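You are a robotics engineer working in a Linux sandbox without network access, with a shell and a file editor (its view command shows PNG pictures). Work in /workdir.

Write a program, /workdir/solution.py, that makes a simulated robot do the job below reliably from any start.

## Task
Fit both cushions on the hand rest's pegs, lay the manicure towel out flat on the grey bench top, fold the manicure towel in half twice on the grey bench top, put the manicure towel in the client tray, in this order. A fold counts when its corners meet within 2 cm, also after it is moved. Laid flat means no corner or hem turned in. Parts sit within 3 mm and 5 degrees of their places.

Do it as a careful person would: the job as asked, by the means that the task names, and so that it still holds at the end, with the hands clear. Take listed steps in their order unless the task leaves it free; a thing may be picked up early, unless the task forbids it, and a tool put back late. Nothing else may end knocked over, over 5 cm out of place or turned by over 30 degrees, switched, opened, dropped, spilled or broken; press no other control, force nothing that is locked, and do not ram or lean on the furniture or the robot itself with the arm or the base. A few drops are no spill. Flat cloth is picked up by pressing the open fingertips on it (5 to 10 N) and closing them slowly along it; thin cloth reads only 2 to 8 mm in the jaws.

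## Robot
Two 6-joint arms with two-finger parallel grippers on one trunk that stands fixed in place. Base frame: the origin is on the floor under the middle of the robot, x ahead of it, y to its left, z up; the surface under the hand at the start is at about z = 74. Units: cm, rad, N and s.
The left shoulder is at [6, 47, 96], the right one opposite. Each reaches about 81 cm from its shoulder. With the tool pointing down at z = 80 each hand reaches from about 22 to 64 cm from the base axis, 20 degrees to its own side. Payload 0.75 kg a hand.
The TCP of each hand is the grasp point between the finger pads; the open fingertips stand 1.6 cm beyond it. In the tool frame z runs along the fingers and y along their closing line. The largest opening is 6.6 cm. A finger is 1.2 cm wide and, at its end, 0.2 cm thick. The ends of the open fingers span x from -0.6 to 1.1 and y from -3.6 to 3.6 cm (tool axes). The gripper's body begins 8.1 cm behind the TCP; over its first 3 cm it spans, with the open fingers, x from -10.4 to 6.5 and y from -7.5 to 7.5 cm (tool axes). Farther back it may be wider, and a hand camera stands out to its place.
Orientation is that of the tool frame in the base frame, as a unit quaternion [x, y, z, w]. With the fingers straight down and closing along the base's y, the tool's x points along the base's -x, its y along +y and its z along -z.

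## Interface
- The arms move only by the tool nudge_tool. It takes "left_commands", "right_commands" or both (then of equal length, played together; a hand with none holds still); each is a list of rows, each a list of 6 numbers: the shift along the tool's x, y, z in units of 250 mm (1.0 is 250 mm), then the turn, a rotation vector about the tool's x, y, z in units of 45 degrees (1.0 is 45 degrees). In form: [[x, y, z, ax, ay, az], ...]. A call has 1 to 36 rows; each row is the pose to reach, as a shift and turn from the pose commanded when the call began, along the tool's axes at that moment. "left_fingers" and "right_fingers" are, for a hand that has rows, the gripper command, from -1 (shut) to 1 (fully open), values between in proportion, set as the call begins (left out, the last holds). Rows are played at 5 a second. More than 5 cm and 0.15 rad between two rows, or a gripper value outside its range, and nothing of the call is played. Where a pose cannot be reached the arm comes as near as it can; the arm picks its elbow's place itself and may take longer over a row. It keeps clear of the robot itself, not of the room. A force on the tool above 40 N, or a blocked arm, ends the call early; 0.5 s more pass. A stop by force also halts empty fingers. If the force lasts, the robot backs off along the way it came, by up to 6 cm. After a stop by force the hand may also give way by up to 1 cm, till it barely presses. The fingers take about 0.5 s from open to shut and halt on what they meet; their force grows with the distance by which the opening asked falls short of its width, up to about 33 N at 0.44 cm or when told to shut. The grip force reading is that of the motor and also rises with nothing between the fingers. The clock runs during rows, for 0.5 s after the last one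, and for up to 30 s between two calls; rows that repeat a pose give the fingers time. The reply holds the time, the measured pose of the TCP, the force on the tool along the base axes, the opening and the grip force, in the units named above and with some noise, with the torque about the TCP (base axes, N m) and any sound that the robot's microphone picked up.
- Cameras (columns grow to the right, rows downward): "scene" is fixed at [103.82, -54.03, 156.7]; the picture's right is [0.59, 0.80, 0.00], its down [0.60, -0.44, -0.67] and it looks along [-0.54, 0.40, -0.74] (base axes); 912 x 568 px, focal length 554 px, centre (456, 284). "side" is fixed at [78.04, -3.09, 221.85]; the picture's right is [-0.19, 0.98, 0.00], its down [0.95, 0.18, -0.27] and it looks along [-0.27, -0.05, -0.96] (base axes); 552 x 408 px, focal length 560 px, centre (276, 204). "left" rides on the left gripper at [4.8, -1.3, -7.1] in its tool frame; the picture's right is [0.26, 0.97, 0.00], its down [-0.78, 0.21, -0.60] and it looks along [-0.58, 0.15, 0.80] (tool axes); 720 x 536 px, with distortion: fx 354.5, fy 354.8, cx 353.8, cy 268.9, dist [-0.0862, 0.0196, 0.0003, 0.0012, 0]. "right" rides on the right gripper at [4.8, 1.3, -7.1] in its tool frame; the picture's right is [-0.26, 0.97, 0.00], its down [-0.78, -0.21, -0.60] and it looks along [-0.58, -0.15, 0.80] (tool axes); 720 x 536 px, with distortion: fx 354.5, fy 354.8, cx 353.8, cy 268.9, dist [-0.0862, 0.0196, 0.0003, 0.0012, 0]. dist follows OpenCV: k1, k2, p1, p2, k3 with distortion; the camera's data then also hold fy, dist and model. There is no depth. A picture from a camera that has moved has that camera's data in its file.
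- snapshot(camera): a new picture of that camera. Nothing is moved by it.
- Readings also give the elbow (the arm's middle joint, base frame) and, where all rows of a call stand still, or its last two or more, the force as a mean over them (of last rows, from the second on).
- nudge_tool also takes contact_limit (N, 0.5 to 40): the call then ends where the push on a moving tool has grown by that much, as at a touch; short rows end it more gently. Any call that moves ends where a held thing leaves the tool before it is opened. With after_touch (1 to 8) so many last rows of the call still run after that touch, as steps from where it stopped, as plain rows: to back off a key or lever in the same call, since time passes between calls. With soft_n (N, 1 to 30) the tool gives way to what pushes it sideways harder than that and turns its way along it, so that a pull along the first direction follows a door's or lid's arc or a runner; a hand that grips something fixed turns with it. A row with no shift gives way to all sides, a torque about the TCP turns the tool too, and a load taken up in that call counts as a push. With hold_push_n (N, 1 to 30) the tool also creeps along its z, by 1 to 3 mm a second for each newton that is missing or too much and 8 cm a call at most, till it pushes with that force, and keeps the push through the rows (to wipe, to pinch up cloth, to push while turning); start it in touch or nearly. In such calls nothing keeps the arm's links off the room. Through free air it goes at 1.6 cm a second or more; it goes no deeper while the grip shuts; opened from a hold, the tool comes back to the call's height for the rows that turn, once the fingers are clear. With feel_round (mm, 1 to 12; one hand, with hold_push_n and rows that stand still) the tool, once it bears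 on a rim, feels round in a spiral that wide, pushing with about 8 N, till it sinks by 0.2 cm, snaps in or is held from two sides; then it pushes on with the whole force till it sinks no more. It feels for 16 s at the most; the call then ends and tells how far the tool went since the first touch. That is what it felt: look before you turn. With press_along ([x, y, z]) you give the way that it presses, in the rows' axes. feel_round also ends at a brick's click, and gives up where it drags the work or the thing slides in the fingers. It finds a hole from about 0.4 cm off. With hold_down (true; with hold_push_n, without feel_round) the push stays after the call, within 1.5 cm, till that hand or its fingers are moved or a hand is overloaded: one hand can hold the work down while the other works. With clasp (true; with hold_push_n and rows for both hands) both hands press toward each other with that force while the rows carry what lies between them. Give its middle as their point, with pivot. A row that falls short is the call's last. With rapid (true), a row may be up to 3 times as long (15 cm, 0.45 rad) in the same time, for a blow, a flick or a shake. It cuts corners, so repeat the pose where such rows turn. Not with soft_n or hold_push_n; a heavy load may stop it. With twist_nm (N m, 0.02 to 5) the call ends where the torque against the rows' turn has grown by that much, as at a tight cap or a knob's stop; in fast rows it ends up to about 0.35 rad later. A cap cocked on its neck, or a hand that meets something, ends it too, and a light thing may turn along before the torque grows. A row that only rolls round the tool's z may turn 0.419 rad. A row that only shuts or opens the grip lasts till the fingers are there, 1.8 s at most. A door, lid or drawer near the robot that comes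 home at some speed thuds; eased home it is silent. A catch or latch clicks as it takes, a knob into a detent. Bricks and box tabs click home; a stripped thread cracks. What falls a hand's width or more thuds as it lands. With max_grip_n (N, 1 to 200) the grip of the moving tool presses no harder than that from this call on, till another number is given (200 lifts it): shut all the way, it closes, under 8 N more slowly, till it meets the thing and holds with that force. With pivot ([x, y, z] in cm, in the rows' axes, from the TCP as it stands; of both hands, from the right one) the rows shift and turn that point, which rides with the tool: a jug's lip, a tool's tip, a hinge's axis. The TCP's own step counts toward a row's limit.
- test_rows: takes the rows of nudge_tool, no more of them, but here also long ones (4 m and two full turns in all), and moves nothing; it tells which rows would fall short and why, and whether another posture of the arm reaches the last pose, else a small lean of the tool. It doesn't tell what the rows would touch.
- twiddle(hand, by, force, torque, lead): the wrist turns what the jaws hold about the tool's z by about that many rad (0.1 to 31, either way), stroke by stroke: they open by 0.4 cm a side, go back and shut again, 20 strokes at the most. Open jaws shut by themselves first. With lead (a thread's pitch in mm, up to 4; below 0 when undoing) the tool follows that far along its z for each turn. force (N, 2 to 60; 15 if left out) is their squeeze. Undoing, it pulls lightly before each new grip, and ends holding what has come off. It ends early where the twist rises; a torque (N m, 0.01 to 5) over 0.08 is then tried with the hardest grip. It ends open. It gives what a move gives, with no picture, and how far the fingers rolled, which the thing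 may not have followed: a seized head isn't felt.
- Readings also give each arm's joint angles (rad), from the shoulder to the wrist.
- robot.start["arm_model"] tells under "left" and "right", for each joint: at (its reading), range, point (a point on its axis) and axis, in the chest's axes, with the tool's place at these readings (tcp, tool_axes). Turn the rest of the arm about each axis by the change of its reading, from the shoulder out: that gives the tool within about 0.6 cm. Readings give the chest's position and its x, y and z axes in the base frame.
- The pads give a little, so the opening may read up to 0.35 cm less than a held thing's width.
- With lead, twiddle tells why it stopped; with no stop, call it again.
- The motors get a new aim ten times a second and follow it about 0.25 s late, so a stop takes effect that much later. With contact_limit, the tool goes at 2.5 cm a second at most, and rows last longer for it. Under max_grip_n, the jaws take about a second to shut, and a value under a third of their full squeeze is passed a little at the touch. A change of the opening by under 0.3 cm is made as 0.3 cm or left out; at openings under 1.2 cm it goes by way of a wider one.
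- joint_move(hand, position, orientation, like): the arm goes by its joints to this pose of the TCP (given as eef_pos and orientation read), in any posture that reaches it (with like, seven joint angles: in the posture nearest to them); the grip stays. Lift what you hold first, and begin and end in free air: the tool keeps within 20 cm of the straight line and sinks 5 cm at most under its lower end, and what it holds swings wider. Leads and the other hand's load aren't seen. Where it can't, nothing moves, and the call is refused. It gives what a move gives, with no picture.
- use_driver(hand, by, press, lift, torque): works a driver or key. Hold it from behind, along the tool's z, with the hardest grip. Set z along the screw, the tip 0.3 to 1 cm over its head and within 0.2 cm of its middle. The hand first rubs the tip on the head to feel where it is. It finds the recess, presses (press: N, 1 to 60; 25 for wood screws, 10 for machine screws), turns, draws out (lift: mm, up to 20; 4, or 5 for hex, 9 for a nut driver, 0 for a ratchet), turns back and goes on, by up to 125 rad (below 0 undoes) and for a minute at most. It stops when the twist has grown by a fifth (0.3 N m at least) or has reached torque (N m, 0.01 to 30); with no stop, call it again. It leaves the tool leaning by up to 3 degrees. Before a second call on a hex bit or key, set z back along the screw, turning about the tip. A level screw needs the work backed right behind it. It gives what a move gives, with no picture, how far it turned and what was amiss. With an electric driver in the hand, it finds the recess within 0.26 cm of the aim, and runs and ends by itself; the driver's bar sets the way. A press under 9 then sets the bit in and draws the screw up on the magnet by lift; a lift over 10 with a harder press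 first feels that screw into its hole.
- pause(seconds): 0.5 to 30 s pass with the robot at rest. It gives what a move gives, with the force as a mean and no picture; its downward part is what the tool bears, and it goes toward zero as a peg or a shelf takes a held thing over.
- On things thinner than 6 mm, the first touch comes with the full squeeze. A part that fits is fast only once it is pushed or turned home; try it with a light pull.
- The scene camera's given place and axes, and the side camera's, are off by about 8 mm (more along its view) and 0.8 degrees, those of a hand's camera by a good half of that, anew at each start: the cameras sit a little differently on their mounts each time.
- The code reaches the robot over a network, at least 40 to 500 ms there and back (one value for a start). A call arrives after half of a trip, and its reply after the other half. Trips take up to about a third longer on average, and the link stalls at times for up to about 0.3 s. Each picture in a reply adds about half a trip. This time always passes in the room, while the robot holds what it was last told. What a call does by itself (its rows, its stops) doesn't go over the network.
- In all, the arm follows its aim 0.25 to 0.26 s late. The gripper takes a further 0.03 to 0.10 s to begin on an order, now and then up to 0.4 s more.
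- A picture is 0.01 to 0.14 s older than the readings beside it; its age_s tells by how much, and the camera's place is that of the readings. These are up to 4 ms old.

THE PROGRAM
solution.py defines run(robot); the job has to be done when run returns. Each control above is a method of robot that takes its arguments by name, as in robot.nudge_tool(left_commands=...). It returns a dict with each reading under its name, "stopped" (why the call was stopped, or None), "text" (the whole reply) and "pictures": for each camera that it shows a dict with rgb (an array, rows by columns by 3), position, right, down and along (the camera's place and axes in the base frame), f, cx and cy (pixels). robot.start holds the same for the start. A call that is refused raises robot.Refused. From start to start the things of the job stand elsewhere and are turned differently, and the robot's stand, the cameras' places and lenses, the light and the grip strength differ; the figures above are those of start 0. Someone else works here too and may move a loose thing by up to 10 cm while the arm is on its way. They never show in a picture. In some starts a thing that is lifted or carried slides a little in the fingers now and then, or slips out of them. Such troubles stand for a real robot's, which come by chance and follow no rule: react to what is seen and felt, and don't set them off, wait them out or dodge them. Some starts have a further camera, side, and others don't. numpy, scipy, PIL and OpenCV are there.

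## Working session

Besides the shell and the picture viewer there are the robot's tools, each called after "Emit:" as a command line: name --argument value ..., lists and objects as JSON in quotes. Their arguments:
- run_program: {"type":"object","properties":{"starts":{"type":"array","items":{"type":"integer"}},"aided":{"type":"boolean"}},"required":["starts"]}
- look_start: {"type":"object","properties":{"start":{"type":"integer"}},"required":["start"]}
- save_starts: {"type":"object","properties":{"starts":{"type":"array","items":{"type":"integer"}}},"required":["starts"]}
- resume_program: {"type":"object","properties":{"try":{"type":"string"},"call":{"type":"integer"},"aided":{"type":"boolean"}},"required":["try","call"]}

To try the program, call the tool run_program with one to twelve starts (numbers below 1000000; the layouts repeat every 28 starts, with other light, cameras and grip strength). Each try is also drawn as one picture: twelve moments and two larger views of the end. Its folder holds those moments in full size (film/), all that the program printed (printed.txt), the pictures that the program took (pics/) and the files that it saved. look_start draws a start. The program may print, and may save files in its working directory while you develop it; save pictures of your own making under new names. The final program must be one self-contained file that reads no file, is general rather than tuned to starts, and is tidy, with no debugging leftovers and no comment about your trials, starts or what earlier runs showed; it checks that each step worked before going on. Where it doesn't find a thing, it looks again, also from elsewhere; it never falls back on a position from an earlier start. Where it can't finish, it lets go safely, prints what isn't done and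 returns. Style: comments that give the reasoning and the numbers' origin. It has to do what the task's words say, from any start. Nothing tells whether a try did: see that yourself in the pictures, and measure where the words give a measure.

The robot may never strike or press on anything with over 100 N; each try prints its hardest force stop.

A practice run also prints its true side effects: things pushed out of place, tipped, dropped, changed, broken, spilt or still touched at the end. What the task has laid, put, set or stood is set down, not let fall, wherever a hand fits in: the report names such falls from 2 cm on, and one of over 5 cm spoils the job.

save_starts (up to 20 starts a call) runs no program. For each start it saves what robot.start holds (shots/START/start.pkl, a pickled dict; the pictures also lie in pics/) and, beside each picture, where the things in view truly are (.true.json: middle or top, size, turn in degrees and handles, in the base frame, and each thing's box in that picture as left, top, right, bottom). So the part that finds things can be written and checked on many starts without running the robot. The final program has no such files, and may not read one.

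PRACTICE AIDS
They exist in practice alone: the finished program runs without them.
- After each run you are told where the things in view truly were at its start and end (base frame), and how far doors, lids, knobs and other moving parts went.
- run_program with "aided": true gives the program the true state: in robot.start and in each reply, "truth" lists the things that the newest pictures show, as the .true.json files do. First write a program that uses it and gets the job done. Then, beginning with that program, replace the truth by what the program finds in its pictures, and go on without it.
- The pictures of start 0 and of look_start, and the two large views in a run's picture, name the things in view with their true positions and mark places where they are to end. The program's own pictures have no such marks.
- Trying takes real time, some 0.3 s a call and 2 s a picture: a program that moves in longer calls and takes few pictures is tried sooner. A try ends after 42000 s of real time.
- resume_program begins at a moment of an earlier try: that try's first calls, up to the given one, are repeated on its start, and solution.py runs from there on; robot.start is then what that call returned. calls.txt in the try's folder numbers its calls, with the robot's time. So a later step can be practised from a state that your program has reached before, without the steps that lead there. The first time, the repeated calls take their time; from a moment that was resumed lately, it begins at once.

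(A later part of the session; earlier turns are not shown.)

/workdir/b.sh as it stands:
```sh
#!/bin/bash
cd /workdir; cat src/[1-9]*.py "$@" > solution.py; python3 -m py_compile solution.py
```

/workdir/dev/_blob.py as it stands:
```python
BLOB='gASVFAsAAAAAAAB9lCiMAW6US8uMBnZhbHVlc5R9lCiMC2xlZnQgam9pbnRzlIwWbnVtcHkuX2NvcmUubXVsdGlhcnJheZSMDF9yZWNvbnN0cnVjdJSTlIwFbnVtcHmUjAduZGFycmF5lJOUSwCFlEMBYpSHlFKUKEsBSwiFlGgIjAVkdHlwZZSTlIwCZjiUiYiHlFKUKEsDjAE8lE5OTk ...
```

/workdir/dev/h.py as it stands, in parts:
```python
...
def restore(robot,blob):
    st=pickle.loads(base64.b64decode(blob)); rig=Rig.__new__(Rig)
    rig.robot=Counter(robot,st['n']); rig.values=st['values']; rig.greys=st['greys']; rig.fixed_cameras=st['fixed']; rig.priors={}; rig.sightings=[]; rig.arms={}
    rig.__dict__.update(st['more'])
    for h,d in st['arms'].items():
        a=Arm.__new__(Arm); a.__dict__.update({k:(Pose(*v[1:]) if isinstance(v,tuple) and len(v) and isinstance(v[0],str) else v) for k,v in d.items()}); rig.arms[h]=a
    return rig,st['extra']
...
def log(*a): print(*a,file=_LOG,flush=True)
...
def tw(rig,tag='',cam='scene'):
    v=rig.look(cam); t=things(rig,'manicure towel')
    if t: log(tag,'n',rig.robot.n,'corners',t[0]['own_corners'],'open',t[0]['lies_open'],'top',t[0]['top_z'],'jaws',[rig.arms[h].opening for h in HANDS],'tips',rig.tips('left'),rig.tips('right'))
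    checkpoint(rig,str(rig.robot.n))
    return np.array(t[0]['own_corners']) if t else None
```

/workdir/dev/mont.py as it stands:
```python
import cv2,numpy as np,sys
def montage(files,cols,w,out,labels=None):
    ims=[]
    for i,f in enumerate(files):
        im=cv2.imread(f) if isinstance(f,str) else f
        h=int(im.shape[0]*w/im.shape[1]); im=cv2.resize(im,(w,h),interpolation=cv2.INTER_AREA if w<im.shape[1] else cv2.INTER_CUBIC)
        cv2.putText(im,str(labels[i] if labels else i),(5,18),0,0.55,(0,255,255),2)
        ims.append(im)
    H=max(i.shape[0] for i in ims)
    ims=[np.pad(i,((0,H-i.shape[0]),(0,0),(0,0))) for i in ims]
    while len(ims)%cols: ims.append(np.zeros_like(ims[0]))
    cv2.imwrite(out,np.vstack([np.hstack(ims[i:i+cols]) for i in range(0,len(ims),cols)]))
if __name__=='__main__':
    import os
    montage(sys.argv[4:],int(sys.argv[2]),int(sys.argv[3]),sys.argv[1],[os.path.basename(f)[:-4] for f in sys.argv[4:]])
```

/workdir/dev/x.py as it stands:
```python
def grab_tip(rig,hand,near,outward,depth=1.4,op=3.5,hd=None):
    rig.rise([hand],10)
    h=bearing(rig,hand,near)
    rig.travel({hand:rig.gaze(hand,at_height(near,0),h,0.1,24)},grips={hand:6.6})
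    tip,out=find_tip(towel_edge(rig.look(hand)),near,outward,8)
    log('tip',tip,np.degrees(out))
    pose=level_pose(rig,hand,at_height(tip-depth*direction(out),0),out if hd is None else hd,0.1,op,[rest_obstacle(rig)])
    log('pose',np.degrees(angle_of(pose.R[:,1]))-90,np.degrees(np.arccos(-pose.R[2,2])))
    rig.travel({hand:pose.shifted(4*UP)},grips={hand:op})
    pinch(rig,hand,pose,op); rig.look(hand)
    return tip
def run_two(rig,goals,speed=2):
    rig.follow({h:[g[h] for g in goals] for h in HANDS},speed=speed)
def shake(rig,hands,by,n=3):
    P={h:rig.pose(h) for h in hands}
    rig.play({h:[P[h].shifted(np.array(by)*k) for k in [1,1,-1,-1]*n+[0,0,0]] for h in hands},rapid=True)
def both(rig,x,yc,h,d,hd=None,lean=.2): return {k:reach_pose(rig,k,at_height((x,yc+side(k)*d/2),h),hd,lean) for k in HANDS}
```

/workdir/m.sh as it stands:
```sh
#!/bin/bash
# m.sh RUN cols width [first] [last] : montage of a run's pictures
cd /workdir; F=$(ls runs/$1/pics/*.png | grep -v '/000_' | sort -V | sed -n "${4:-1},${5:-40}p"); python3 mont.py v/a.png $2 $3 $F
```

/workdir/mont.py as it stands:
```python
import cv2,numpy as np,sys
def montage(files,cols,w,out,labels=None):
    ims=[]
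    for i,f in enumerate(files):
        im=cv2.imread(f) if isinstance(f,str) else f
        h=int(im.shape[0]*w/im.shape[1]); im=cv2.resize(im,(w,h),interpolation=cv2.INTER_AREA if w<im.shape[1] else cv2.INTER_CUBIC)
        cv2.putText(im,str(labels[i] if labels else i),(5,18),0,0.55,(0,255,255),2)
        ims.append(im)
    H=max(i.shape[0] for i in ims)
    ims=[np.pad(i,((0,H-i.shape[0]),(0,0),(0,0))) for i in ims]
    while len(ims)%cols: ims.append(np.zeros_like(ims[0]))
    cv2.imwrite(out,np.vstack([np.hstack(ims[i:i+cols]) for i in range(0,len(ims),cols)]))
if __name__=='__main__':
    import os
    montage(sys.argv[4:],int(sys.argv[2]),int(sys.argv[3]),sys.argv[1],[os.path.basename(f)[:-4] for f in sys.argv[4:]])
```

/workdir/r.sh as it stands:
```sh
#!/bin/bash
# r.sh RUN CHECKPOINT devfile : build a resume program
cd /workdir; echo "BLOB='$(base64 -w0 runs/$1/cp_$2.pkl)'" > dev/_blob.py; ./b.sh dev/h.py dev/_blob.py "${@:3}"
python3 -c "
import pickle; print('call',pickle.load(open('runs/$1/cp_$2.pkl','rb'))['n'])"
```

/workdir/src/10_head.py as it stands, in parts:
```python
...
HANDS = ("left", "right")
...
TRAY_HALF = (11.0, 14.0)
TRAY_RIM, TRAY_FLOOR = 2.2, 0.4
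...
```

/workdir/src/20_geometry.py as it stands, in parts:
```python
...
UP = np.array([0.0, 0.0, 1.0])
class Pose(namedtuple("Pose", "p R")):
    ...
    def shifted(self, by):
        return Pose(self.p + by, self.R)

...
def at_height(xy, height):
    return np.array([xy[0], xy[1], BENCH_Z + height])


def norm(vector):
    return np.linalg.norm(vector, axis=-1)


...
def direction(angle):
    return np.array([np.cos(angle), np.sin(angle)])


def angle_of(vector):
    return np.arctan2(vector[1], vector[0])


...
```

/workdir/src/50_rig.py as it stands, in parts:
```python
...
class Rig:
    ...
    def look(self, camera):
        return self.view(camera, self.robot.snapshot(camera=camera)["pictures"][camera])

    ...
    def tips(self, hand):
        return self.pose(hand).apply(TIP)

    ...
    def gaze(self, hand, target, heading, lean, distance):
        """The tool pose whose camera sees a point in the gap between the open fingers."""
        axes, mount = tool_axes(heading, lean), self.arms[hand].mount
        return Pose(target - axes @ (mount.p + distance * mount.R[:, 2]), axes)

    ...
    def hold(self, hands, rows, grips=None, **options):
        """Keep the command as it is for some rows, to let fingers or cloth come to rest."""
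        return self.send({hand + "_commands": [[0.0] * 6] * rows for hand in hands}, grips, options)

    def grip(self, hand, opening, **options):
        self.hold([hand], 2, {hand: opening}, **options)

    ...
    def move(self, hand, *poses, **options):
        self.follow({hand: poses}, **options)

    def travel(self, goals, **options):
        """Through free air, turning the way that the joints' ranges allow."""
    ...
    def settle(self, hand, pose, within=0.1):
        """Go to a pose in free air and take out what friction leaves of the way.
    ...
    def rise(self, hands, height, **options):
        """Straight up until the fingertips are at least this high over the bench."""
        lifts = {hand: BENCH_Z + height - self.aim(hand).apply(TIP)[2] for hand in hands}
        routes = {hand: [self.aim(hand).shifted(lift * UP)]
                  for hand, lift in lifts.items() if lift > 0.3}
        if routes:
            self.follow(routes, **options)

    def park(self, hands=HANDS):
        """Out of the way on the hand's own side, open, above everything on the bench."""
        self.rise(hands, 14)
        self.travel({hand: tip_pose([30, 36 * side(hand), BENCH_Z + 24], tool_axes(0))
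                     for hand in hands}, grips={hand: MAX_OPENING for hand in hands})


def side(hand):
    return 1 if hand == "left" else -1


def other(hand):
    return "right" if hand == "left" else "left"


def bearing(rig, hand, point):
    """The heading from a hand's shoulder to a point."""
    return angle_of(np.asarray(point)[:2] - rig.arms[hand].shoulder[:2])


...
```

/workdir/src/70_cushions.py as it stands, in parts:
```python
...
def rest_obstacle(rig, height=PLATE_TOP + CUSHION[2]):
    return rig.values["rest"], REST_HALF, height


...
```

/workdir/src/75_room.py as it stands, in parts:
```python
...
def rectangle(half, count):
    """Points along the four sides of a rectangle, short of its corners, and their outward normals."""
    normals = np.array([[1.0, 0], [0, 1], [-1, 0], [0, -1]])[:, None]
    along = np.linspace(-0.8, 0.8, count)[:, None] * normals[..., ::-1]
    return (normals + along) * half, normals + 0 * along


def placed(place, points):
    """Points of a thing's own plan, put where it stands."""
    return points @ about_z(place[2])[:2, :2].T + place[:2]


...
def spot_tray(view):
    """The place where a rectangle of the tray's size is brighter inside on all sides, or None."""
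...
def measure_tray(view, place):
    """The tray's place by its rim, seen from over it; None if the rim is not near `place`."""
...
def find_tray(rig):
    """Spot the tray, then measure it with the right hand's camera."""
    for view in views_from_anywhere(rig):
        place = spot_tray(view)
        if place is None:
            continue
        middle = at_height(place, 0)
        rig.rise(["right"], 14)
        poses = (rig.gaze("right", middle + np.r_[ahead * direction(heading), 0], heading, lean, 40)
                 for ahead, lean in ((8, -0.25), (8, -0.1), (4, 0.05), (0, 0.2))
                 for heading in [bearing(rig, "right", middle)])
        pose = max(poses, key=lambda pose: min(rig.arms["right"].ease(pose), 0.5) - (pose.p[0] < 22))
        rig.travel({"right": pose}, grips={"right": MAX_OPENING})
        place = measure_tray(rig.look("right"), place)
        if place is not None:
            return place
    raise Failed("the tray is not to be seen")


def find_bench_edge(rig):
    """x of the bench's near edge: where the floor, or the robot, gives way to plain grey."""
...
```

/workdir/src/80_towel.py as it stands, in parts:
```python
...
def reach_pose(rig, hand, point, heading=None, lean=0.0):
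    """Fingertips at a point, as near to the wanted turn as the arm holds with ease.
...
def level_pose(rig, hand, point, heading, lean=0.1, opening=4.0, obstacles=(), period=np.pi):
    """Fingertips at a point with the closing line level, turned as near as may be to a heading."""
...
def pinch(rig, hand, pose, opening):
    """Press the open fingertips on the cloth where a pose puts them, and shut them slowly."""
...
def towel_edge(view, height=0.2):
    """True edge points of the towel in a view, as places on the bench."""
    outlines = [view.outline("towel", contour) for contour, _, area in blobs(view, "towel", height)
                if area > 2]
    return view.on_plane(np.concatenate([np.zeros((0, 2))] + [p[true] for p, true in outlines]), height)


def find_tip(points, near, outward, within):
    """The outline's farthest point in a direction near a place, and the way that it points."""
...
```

```bash
cd /workdir && python3 - <<'E'
p='/workdir/src/75_room.py'; s=open(p).read()
s=s.replace('''        place = measure_tray(rig.look("right"), place)
        if place is not None:
            return place
''','''        close = rig.look("right")
        for guess in (spot_tray(close), place):
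            measured = None if guess is None else measure_tray(close, guess)
            if measured is not None:
                return measured
''')
s+='''def slide_tray(rig, tray, by):
    """Take the tray by the middle of its left wall and slide it to the right."""
    rim, outward = (a[:, 1] for a in rectangle(TRAY_HALF, 3))
    wall = np.argmax(placed([0, 0, tray[2]], outward)[:, 1])
    across = angle_of(placed([0, 0, tray[2]], outward[wall]))
    point = at_height(placed(tray, rim[wall] - 0.3 * outward[wall]), TRAY_FLOOR + 0.7)
    pose = level_pose(rig, "right", point, across - np.pi / 2, 0.0)
    rig.travel({"right": pose.shifted(5 * UP)}, grips={"right": 4.5})
    rig.settle("right", pose.shifted(2 * UP), 0.25)
    rig.move("right", pose, speed=1.0)
    rig.grip("right", 0, max_grip_n=15)
    rig.move("right", pose.shifted([0, -by, 0]), speed=0.8)
    rig.grip("right", 4.5)
    rig.rise(["right"], 14)


'''
open(p,'w').write(s)
E
cat >> dev/x.py <<'E'
def overview(rig,hand,near,yc):
    rig.park([other(hand)]); rig.rise([hand],14)
    hd=-side(hand)*np.radians(-15)
    pose=reach_pose(rig,hand,at_height((near+0,yc+side(hand)*10),42),hd,0.1)
    rig.travel({hand:pose},grips={hand:6.6}); return rig.look(hand)
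def pinch_at(rig,hand,xy,hd,op=4,lean=.1):
    pose=level_pose(rig,hand,at_height(xy,0),hd,lean,op,[rest_obstacle(rig)])
    log('pose',hand,np.degrees(angle_of(pose.R[:,1]))-90,np.degrees(np.arccos(-pose.R[2,2])))
    rig.travel({hand:pose.shifted(4*UP)},grips={hand:op}); pinch(rig,hand,pose,op); return pose
def see_tip(rig,hand,near,outward):
    rig.rise([hand],10); h=bearing(rig,hand,near)
    rig.travel({hand:rig.gaze(hand,at_height(near,0),h,0.15,24)},grips={hand:6.6})
    tip,out=find_tip(towel_edge(rig.look(hand)),near,outward,8); log('tip',tip,np.degrees(out)); return tip,out
E
cat > dev/t3.py <<'E'
@guarded
def run(robot):
    rig,_=restore(robot,BLOB); x0=29.7; yc=-5; d=35
    B=lambda x,h,d,hd=None,lean=.1: both(rig,x,yc,h,d,hd,lean)
    run_two(rig,[B(45,36,d)]); shake(rig,HANDS,[4,0,0],4); tw(rig,'shaken')
    run_two(rig,[B(x0-4,30,d)]); rig.hold(HANDS,3); run_two(rig,[B(x0-3,25,d),B(x0+7,22,d),B(x0+20,9,d),B(x0+18,3,d)],3.2); tw(rig,'laid')
    rig.hold(HANDS,3,{h:4 for h in HANDS}); rig.rise(HANDS,14,speed=1.5); rig.park(); c=tw(rig,'free')
    log('edge',find_bench_edge(rig)); tray=find_tray(rig); slide_tray(rig,tray,3.5); find_tray(rig); rig.park(); c=tw(rig,'slid')
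    yc=-5.5
    k=np.argsort(c[:,0])[:2]; k=k[np.argsort(-c[k,1])]
    R={}
    for h,i in zip(HANDS,k):
        tip,out=see_tip(rig,h,c[i,:2]+[.7,0],side(h)*.75*np.pi)
        R[h]=pinch_at(rig,h,tip-2*direction(out),out).R
    tw(rig,'near corners'); log('span',norm(rig.tips('left')-rig.tips('right')))
    B=lambda x,hh: {h:reach_pose(rig,h,at_height((x,yc+side(h)*d/2),hh),-side(h)*np.pi/4,.1) for h in HANDS}
    rig.rise(HANDS,15,speed=2); run_two(rig,[B(45,36)]); shake(rig,HANDS,[3,0,0],2); tw(rig,'sheet')
    n=x0+4
    run_two(rig,[B(n+34,30)]); rig.hold(HANDS,3); run_two(rig,[B(n+33,27),B(n+22,23),B(n+1,1.5)],3.2); run_two(rig,[B(n,.3)],1); tw(rig,'laid')
    rig.hold(HANDS,4,{h:4 for h in HANDS}); tw(rig,'open'); rig.rise(HANDS,10,speed=1.5); overview(rig,'left',n-1.5,yc); overview(rig,'right',n-1.5,yc); rig.park(); tw(rig,'free')
E
./r.sh 017_start5 227 dev/x.py dev/t3.py
```

```text
call 227
```

Emit:
resume_program --try "017_start5" --call 227 --aided true

```text
start 5: the program ran to its end; ended at 451 s after 70 calls; force stops 0; side effects: none; picture: runs/018_start5/film.png
truly, at the start (base frame, cm): cushion middle [39.5, 39.2, 75.8], turned 127.0 degrees; cushion middle [43.4, 11.7, 75.8], turned -27.0 degrees; manicure towel middle [51.1, -9.8, 76.1], its own corners [[51.1, 1.2, 74.1], [40.4, -8.0, 74.5], [57.4, -20.4, 74.1], [57.5, -4.6, 75.6]], 27% lying open; grey bench top top [58.0, -10.0, 74.0], turned -90.0 degrees; tray top [44.2, -34.8, 74.4], turned -88.0 degrees; hand rest middle [54.0, 24.5, 77.1], turned -90.0 degrees; client tray middle [44.2, -34.8, 75.1], turned -88.0 degrees
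truly, at the end (base frame, cm): cushion middle [54.2, 28.9, 80.8], turned -90.0 degrees; cushion middle [54.2, 20.0, 80.8], turned -90.0 degrees; manicure towel middle [51.4, 10.1, 75.6], its own corners [[28.8, 12.3, 75.3], [64.9, 14.1, 74.1], [50.8, 2.5, 74.9], [54.0, 11.6, 74.3]], 29% lying open; grey bench top top [58.0, -10.0, 74.0], turned -90.0 degrees; tray top [43.9, -38.0, 74.4], turned -89.0 degrees; client tray middle [43.9, -38.0, 75.1], turned -89.0 degrees; hand rest middle [54.2, 24.5, 77.1], turned -90.0 degrees
```

```bash
cd /workdir && cat runs/018_start5/log.txt | cut -c1-250; ./m.sh 018_start5 5 390 2
```

```text
shaken n 230 corners [[36.8, 12.3, 88.1], [44.4, -0.6, 97.8], [42.8, -22.4, 110.4], [45.6, 12.5, 108.9]] open 0.18 top 111.9 jaws [0.22, 0.31] tips [ 44.8   12.51 109.77] [ 44.94 -21.67 110.17]
laid n 234 corners [[33.2, 11.2, 76.8], [45.0, -3.2, 74.1], [46.0, -23.4, 77.2], [48.3, 12.4, 76.5]] open 0.26 top 79.5 jaws [0.22, 0.24] tips [47.61 12.06 77.5 ] [ 47.73 -22.87  77.48]
free n 239 corners [[33.0, 12.2, 76.8], [44.9, -2.0, 74.4], [48.9, -21.0, 74.1], [48.4, 15.7, 74.1]] open 0.33 top 77.9 jaws [6.6, 6.6] tips [30.   35.83 98.61] [ 30.13 -35.94  98.45]
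edge 29.25
tray [ 44.21 -34.88   1.61] 95 [0.02 0.08]
tray [ 43.88 -38.08   1.59] 93 [0.01 0.01]
slid n 255 corners [[33.0, 12.2, 76.8], [44.9, -2.0, 74.4], [48.9, -21.0, 74.1], [48.4, 15.7, 74.1]] open 0.33 top 77.9 jaws [6.6, 6.6] tips [30.12 36.02 97.73] [ 30.29 -36.11  98.43]
tip [35.57 12.06] 140.76369091182502
pose left -39.32186620238732 4.999999999999992
  pressed [-0.12  0.06  0.38] [-6.6  7.6 10.2]
  shut [-0.05 -0.02  0.37] [-5.8  6.3 10.2] 0.26
  up [-0.2   0.21  2.48] 0.26
tip [47.61 -6.75] -63.20436565937536
pose right -264.0792233538565 25.000000000000004
  pressed [0.19 0.31 0.98] [-12.2  -9.2  10.6]
  shut [0.26 0.31 0.97] [-10.7  -9.8  10.6] 0.0
  up [-0.24 -0.21  2.07] 0.0
near corners n 275 corners [[32.8, 12.7, 78.0], [43.3, -1.5, 74.2], [45.5, -21.4, 74.1], [49.0, 15.4, 74.1]] open 0.33 top 78.6 jaws [0.26, 0.0] tips [37.17 10.83 76.96] [46.46 -5.18 76.07]
span 18.526760594382868
sheet n 279 corners [[40.9, 13.6, 111.0], [51.1, 16.0, 79.2], [46.2, 1.9, 74.1], [48.5, 16.4, 89.0]] open 0.11 top 112.0 jaws [0.26, 0.0] tips [ 44.91  11.99 110.32] [ 44.93 -23.45 110.69]
laid n 284 corners [[29.9, 13.9, 75.7], [65.0, 14.1, 74.1], [50.8, 2.5, 74.9], [54.0, 11.6, 74.3]] open 0.28 top 79.9 jaws [0.24, 0.0] tips [33.84 12.   74.46] [ 33.68 -22.92  74.32]
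open n 286 corners [[29.0, 12.1, 75.4], [64.9, 14.1, 74.1], [50.8, 2.5, 74.9], [54.1, 11.6, 74.3]] open 0.29 top 79.9 jaws [3.96, 4.0] tips [33.88 11.99 74.45] [ 33.73 -22.96  74.32]
free n 297 corners [[28.8, 12.3, 75.3], [64.9, 14.1, 74.1], [50.8, 2.5, 74.9], [54.0, 11.6, 74.3]] open 0.29 top 79.9 jaws [6.56, 6.6] tips [30.   35.99 97.75] [ 30.06 -35.64  98.34]
```

View /workdir/v/a.png

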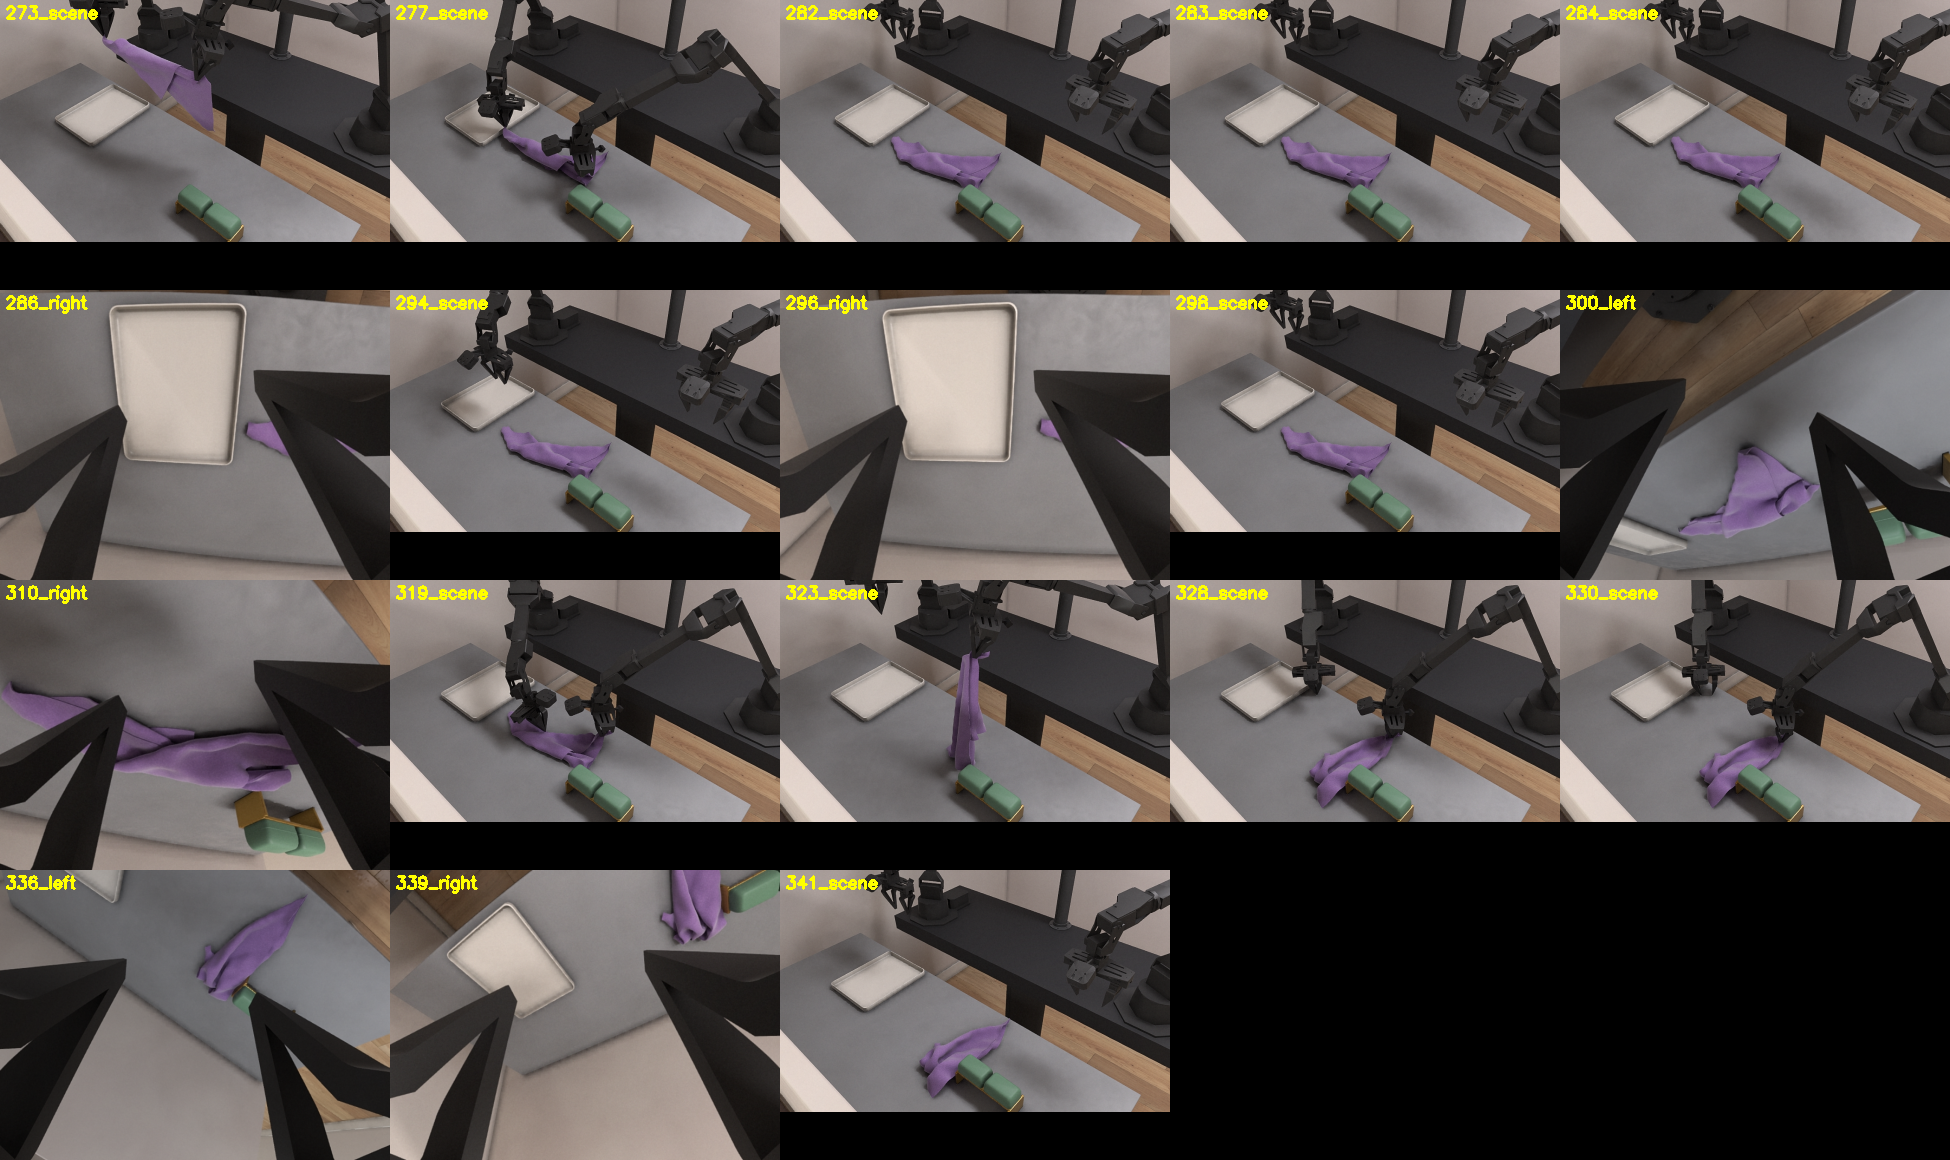

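```bash
cd /workdir && sed -i 's/hd=-side(hand)\*np.radians(-15)/hd=side(hand)*np.radians(-15)/' dev/x.py && cat > dev/t4.py <<'E'
@guarded
def run(robot):
    rig,_=restore(robot,BLOB); x0=29.7; yc=-5; d=35
    B=lambda x,h,d,hd=None,lean=.1: both(rig,x,yc,h,d,hd,lean)
    run_two(rig,[B(45,38,d)]); shake(rig,HANDS,[0,0,5],4); tw(rig,'vertical')
    shake(rig,HANDS,[6.5,0,0],4); tw(rig,'big x')
    run_two(rig,[B(45,42,18)]); shake(rig,HANDS,[0,0,5],4); run_two(rig,[B(45,38,d)]); tw(rig,'slack vertical')
    run_two(rig,[B(45,42,18)]); shake(rig,HANDS,[6,0,0],4); run_two(rig,[B(45,38,d)]); tw(rig,'slack x')
E
./r.sh 017_start5 227 dev/x.py dev/t4.py
```

```text
call 227
```

Emit:
resume_program --try "017_start5" --call 227 --aided true

```text
start 5: the program ran to its end; ended at 375 s after 13 calls; force stops 0; side effects: tw towel is still touched; picture: runs/019_start5/film.png
truly, at the start (base frame, cm): cushion middle [39.5, 39.2, 75.8], turned 127.0 degrees; cushion middle [43.4, 11.7, 75.8], turned -27.0 degrees; manicure towel middle [51.1, -9.8, 76.1], its own corners [[51.1, 1.2, 74.1], [40.4, -8.0, 74.5], [57.4, -20.4, 74.1], [57.5, -4.6, 75.6]], 27% lying open; grey bench top top [58.0, -10.0, 74.0], turned -90.0 degrees; tray top [44.2, -34.8, 74.4], turned -88.0 degrees; hand rest middle [54.0, 24.5, 77.1], turned -90.0 degrees; client tray middle [44.2, -34.8, 75.1], turned -88.0 degrees
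truly, at the end (base frame, cm): cushion middle [54.2, 28.9, 80.8], turned -90.0 degrees; cushion middle [54.2, 20.0, 80.8], turned -90.0 degrees; manicure towel middle [43.1, -0.8, 106.2], its own corners [[40.9, 13.8, 89.0], [44.2, 0.0, 100.2], [42.2, -22.3, 111.7], [45.1, 12.2, 110.7]], 15% lying open; grey bench top top [58.0, -10.0, 74.0], turned -90.0 degrees; tray top [44.2, -34.9, 74.4], turned -88.0 degrees; hand rest middle [54.2, 24.5, 77.1], turned -90.0 degrees; client tray middle [44.2, -34.9, 75.1], turned -88.0 degrees
   [231] left hand out of reach, approached as far as the arm can
   [238] left hand out of reach, approached as far as the arm can
   [238] right hand out of reach, approached as far as the arm can
```

```bash
cd /workdir && cat runs/019_start5/log.txt | cut -c1-250
```

```text
vertical n 230 corners [[41.0, 12.6, 89.4], [44.1, -0.5, 99.7], [42.8, -22.4, 112.2], [45.6, 12.5, 111.0]] open 0.14 top 114.1 jaws [0.22, 0.31] tips [ 44.8   12.59 111.74] [ 44.94 -21.63 112.09]
big x n 232 corners [[46.1, 13.1, 89.0], [50.2, -0.4, 99.1], [48.5, -22.5, 111.1], [51.5, 12.3, 110.6]] open 0.15 top 113.0 jaws [0.22, 0.31] tips [ 50.4   12.53 111.26] [ 50.63 -21.75 111.02]
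slack vertical n 236 corners [[41.5, 13.9, 89.9], [44.5, -0.6, 100.3], [42.6, -22.6, 112.3], [45.7, 11.8, 111.5]] open 0.15 top 113.6 jaws [0.22, 0.26] tips [ 44.9   11.92 112.33] [ 44.68 -21.88 112.22]
slack x n 240 corners [[40.9, 13.8, 89.0], [44.1, 0.0, 100.2], [42.3, -22.3, 111.7], [45.2, 12.2, 110.7]] open 0.15 top 112.8 jaws [0.22, 0.26] tips [ 44.33  12.28 111.59] [ 44.36 -21.53 111.6 ]
```

```bash
cd /workdir && ls && wc -l src/*.py dev/*.py && cat src/10_head.py src/20_geometry.py src/30_arm.py
```

```text
__pycache__
b.sh
dev
last.sh
m.sh
mont.py
pics
r.sh
runs
shots
show_truth.py
solution.py
src
start0
v
    32 src/10_head.py
   148 src/20_geometry.py
    79 src/30_arm.py
   176 src/40_vision.py
   235 src/50_rig.py
   157 src/60_survey.py
   256 src/70_cushions.py
   118 src/75_room.py
    73 src/80_towel.py
     1 dev/_blob.py
    16 dev/a1.py
    15 dev/a2.py
    24 dev/a3.py
    18 dev/a4.py
    15 dev/a5.py
     8 dev/a6.py
    25 dev/a7.py
    10 dev/a8.py
     9 dev/b1.py
    20 dev/b2.py
    15 dev/b3.py
    32 dev/col.py
    22 dev/e1.py
    23 dev/e2.py
    25 dev/e3.py
    17 dev/e4.py
    38 dev/err1.py
    38 dev/err2.py
    13 dev/fing.py
    37 dev/fing2.py
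    25 dev/fitrest0.py
    56 dev/h.py
    23 dev/kin.py
    36 dev/ld.py
    64 dev/lib0.py
    15 dev/mont.py
    34 dev/ov.py
    17 dev/sq.py
     6 dev/t1.py
    39 dev/t2.py
    20 dev/t3.py
     8 dev/t4.py
    11 dev/t_spot.py
    25 dev/vis0.py
    60 dev/vis1.py
    30 dev/x.py
  2164 total
"""Fit two cushions on a hand rest, spread a towel, fold it twice and put it in the tray.

Units are cm, rad and N unless a name says degrees; all places are in the base frame.
"""
from collections import namedtuple
from itertools import chain

import cv2
import numpy as np
from scipy.ndimage import gaussian_filter1d, map_coordinates
from scipy.spatial.transform import Rotation

HANDS = ("left", "right")
BENCH_Z = 74.0          # given height of the work surface
MAX_OPENING = 6.6       # given
TIP = np.array([0.35, 0.0, 1.6])    # the middle between the fingertips, in the tool frame

# Sizes of the things, measured in close pictures of them.
REST_HALF = (9.0, 3.2)  # half length and half width over the legs
PLATE_TOP = 5.0         # the plate's height over the bench
PEG_HEIGHT = 1.2
SEAT_OFFSET = 4.5       # from the rest's middle to the middle of each pair of pegs
CUSHION = (8.6, 5.2, 3.6)
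TOWEL_LONG, TOWEL_SHORT = 36.0, 26.0
TRAY_HALF = (11.0, 14.0)
TRAY_RIM, TRAY_FLOOR = 2.2, 0.4


class Failed(Exception):
    """A step did not work; the text says what was seen."""


# ---------------------------------------------------------------- geometry

UP = np.array([0.0, 0.0, 1.0])


class Pose(namedtuple("Pose", "p R")):
    """A place and a rotation matrix."""

    def __matmul__(self, other):
        return Pose(self.p + self.R @ other.p, self.R @ other.R)

    def inverse(self):
        return Pose(-self.R.T @ self.p, self.R.T)

    def apply(self, points):
        return np.asarray(points, float) @ self.R.T + self.p

    def shifted(self, by):
        return Pose(self.p + by, self.R)

    def towards(self, other, share):
        turn = rotvec(self.R.T @ other.R)
        return Pose(self.p + share * (other.p - self.p), self.R @ rotation(share * turn))


def rotation(vector):
    return cv2.Rodrigues(np.asarray(vector, float))[0]


def rotvec(matrix):
    return Rotation.from_matrix(matrix).as_rotvec()


def about_y(angle):
    c, s = np.cos(angle), np.sin(angle)
    return np.array([[c, 0, s], [0, 1, 0], [-s, 0, c]])


def about_z(angle):
    c, s = np.cos(angle), np.sin(angle)
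    return np.array([[c, -s, 0], [s, c, 0], [0, 0, 1]])


def small_pose(six):
    """The pose given by a shift and a rotation vector."""
    return Pose(np.asarray(six[:3], float), rotation(six[3:]))


def flat_pose(place, z=BENCH_Z):
    """The pose of a thing that stands at (x, y, yaw)."""
    return Pose(np.array([place[0], place[1], z]), about_z(place[2]))


def tool_axes(heading, lean=0.0):
    """Fingers down, then leaning by `lean` toward `heading`, the way the hand camera looks.

    The closing line stays level, so both fingertips meet a level surface together.
    """
    return about_z(heading) @ about_y(np.pi - lean)


def tip_pose(point, axes):
    """The TCP pose that puts the middle between the fingertips at a point."""
    return Pose(np.asarray(point, float) - axes @ TIP, axes)


def at_height(xy, height):
    return np.array([xy[0], xy[1], BENCH_Z + height])


def norm(vector):
    return np.linalg.norm(vector, axis=-1)


def unit(vector):
    return vector / np.maximum(norm(vector), 1e-9)[..., None]


def direction(angle):
    return np.array([np.cos(angle), np.sin(angle)])


def angle_of(vector):
    return np.arctan2(vector[1], vector[0])


def wrap(angle, period=2 * np.pi):
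    return (angle + period / 2) % period - period / 2


def grid(*axes):
    return np.stack(np.meshgrid(*axes, indexing="ij"), -1).reshape(-1, len(axes)).astype(float)


def box_distance(points, half):
    """Signed distance of points from a box round the origin."""
    beyond = np.abs(points) - half
    return norm(np.maximum(beyond, 0)) + np.minimum(beyond.max(-1), 0)


def hull_distance(corners, points):
    """Signed distance of 2-D points from the convex hull of some corners."""
    hull = corners[cv2.convexHull(corners.astype(np.float32), returnPoints=False)[:, 0]]
    edges = np.roll(hull, -1, 0) - hull
    normals = unit(np.c_[edges[:, 1], -edges[:, 0]])
    return (points @ normals.T - (hull * normals).sum(1)).max(1)


def robust_fit(groups, values, priors, scales, rounds=6):
    """Gauss-Newton fit with Cauchy weights; changes the blocks named in `priors`.

    groups: (names, function) pairs, the function giving residuals for `values`.
    priors: name -> (mean, spread).  scales: the residual sizes still trusted, coarse to fine.
    """
    span, size = {}, 0
    for name in priors:
        span[name] = slice(size, size + len(values[name]))
        size += len(values[name])
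    mean = np.concatenate([np.broadcast_to(priors[n][0], len(values[n])) for n in priors])
    spread = np.concatenate([np.broadcast_to(priors[n][1], len(values[n])) for n in priors])
    for scale in scales:
        for _ in range(rounds):
            now = np.concatenate([values[n] for n in priors])
            normal, slope = np.diag(spread ** -2.0), (now - mean) / spread ** 2
            for names, function in groups:
                misfit = function(values, scale)
                columns, jacobian = [], []
                for name in (n for n in names if n in span):
                    for k in range(len(values[name])):
                        nudged = values[name].copy()
                        nudged[k] += 1e-5
                        change = (function({**values, name: nudged}, scale) - misfit) / 1e-5
                        jacobian.append(np.where(np.abs(change) < 1e4, change, 0))
                        columns.append(span[name].start + k)
                if not columns or not len(misfit):
                    continue
                # Points of one outline share their errors: it counts as 20 points at most.
                weight = min(1, 20 / len(misfit)) / (scale ** 2 + misfit ** 2)
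                jacobian = np.array(jacobian)
                normal[np.ix_(columns, columns)] += (jacobian * weight) @ jacobian.T
                slope[columns] += (jacobian * weight) @ misfit
            step = -np.linalg.solve(normal, slope)
            for name in priors:
                values[name] = values[name] + step[span[name]]
            if step @ normal @ step < 0.01:
                break


# ---------------------------------------------------------------- the arms

# How far each joint (waist to wrist roll) stays behind its command, a little under the dead
# band that the joint readings show, so that making up for it does not overshoot.
FRICTION = np.array([0.0025, 0.016, 0.004, 0.002, 0.003, 0.002])
ROW_SHIFT, ROW_TURN = 3.2, 0.10     # the limits of 5 cm and 0.15 rad, less room for FRICTION
MAX_ROWS = 36


class Arm:
    """Closed-form kinematics of one arm, and the state of its command."""

    def __init__(self, name, start):
        self.name = name
        model = start["arm_model"][name]
        points = np.array(model["point"])
        self.shoulder = points[1] + start["chest position"]
        upper = points[3] - points[1]
        self.upper, self.fore = norm(upper), norm(points[5] - points[3])
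        self.hand = norm(model["tcp"] - points[5])
        self.bend = np.arctan2(norm(upper[:2]), upper[2]) - model["at"][1]
        self.limits = np.delete(np.array(model["range"]), 2, axis=0)
        self.update(start)
        self.mount = self.read.inverse() @ camera_pose(start["pictures"][name])
        self.aim = self.joints(self.read)   # the joint readings last asked for
        self.lag = np.zeros(6)              # what the command adds to them against friction
        self.pressing = False               # True while something keeps the tool from its aim

    def update(self, reply):
        self.read = Pose(np.array(reply[self.name + "_eef_pos"]),
                         Rotation.from_quat(reply[self.name + "_orientation"]).as_matrix())
        self.opening = reply[self.name + "_opening"]
        self.force = np.array(reply[self.name + "_wrist_force"])

    def links(self, q):
        """Elbow, wrist and tool pose at joint angles q."""
        plane = about_z(q[0])
        elbow = self.shoulder + self.upper * plane @ about_y(q[1] + self.bend)[:, 2]
        forearm = plane @ about_y(q[1] + q[2])
        wrist = elbow + self.fore * forearm[:, 2]
        axes = forearm @ about_z(q[3]) @ about_y(q[4]) @ about_z(q[5])
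        return elbow, wrist, Pose(wrist + self.hand * axes[:, 2], axes)

    def pose_at(self, q):
        return self.links(q)[2]

    def joints(self, pose):
        """Joint angles for a pose, elbow up; the arm is stretched toward one out of reach."""
        to_wrist = pose.p - self.hand * pose.R[:, 2] - self.shoulder
        span = min(norm(to_wrist), self.upper + self.fore - 1e-6)
        slope = np.arctan2(norm(to_wrist[:2]), to_wrist[2])
        spread = (self.upper ** 2 - self.fore ** 2) / span
        upper = slope - np.arccos(np.clip((span + spread) / (2 * self.upper), -1, 1))
        fore = slope + np.arccos(np.clip((span - spread) / (2 * self.fore), -1, 1))
        waist, shoulder = angle_of(to_wrist), upper - self.bend
        wrist = (about_z(waist) @ about_y(fore)).T @ pose.R
        return np.array([waist, shoulder, fore - shoulder, angle_of(wrist[:2, 2]),
                         np.arccos(np.clip(wrist[2, 2], -1, 1)),
                         np.arctan2(wrist[2, 1], -wrist[2, 0])])

    def joint_errors(self, q, errors):
        """True minus read joint angles: six offsets, and sag of shoulder and elbow."""
        reach = np.sin(q[1] + self.bend) * self.upper + np.sin(q[1] + q[2]) * self.fore
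        return errors[:6] + np.array([0, errors[6], errors[7], 0, 0, 0]) * (reach - 50) / 50

    def true_pose(self, read, errors):
        q = self.joints(read)
        return self.pose_at(q + self.joint_errors(q, errors))

    def ease(self, pose):
        """How comfortably the arm holds a pose: below 0 it cannot, from 1 on with room to spare."""
        q = self.joints(pose)
        stretch = self.upper + self.fore - norm(pose.p - self.hand * pose.R[:, 2] - self.shoulder)
        room = np.minimum(q - self.limits[:, 0], self.limits[:, 1] - q).min()
        # Near a straight wrist (q[4] = 0) the forearm would have to spin, so that is kept off.
        return min((stretch - 1.0) / 3.0, (room - 0.15) / 0.2, (q[4] - 0.2) / 0.3,
                   (1.9 - abs(q[3])) / 0.6)
```

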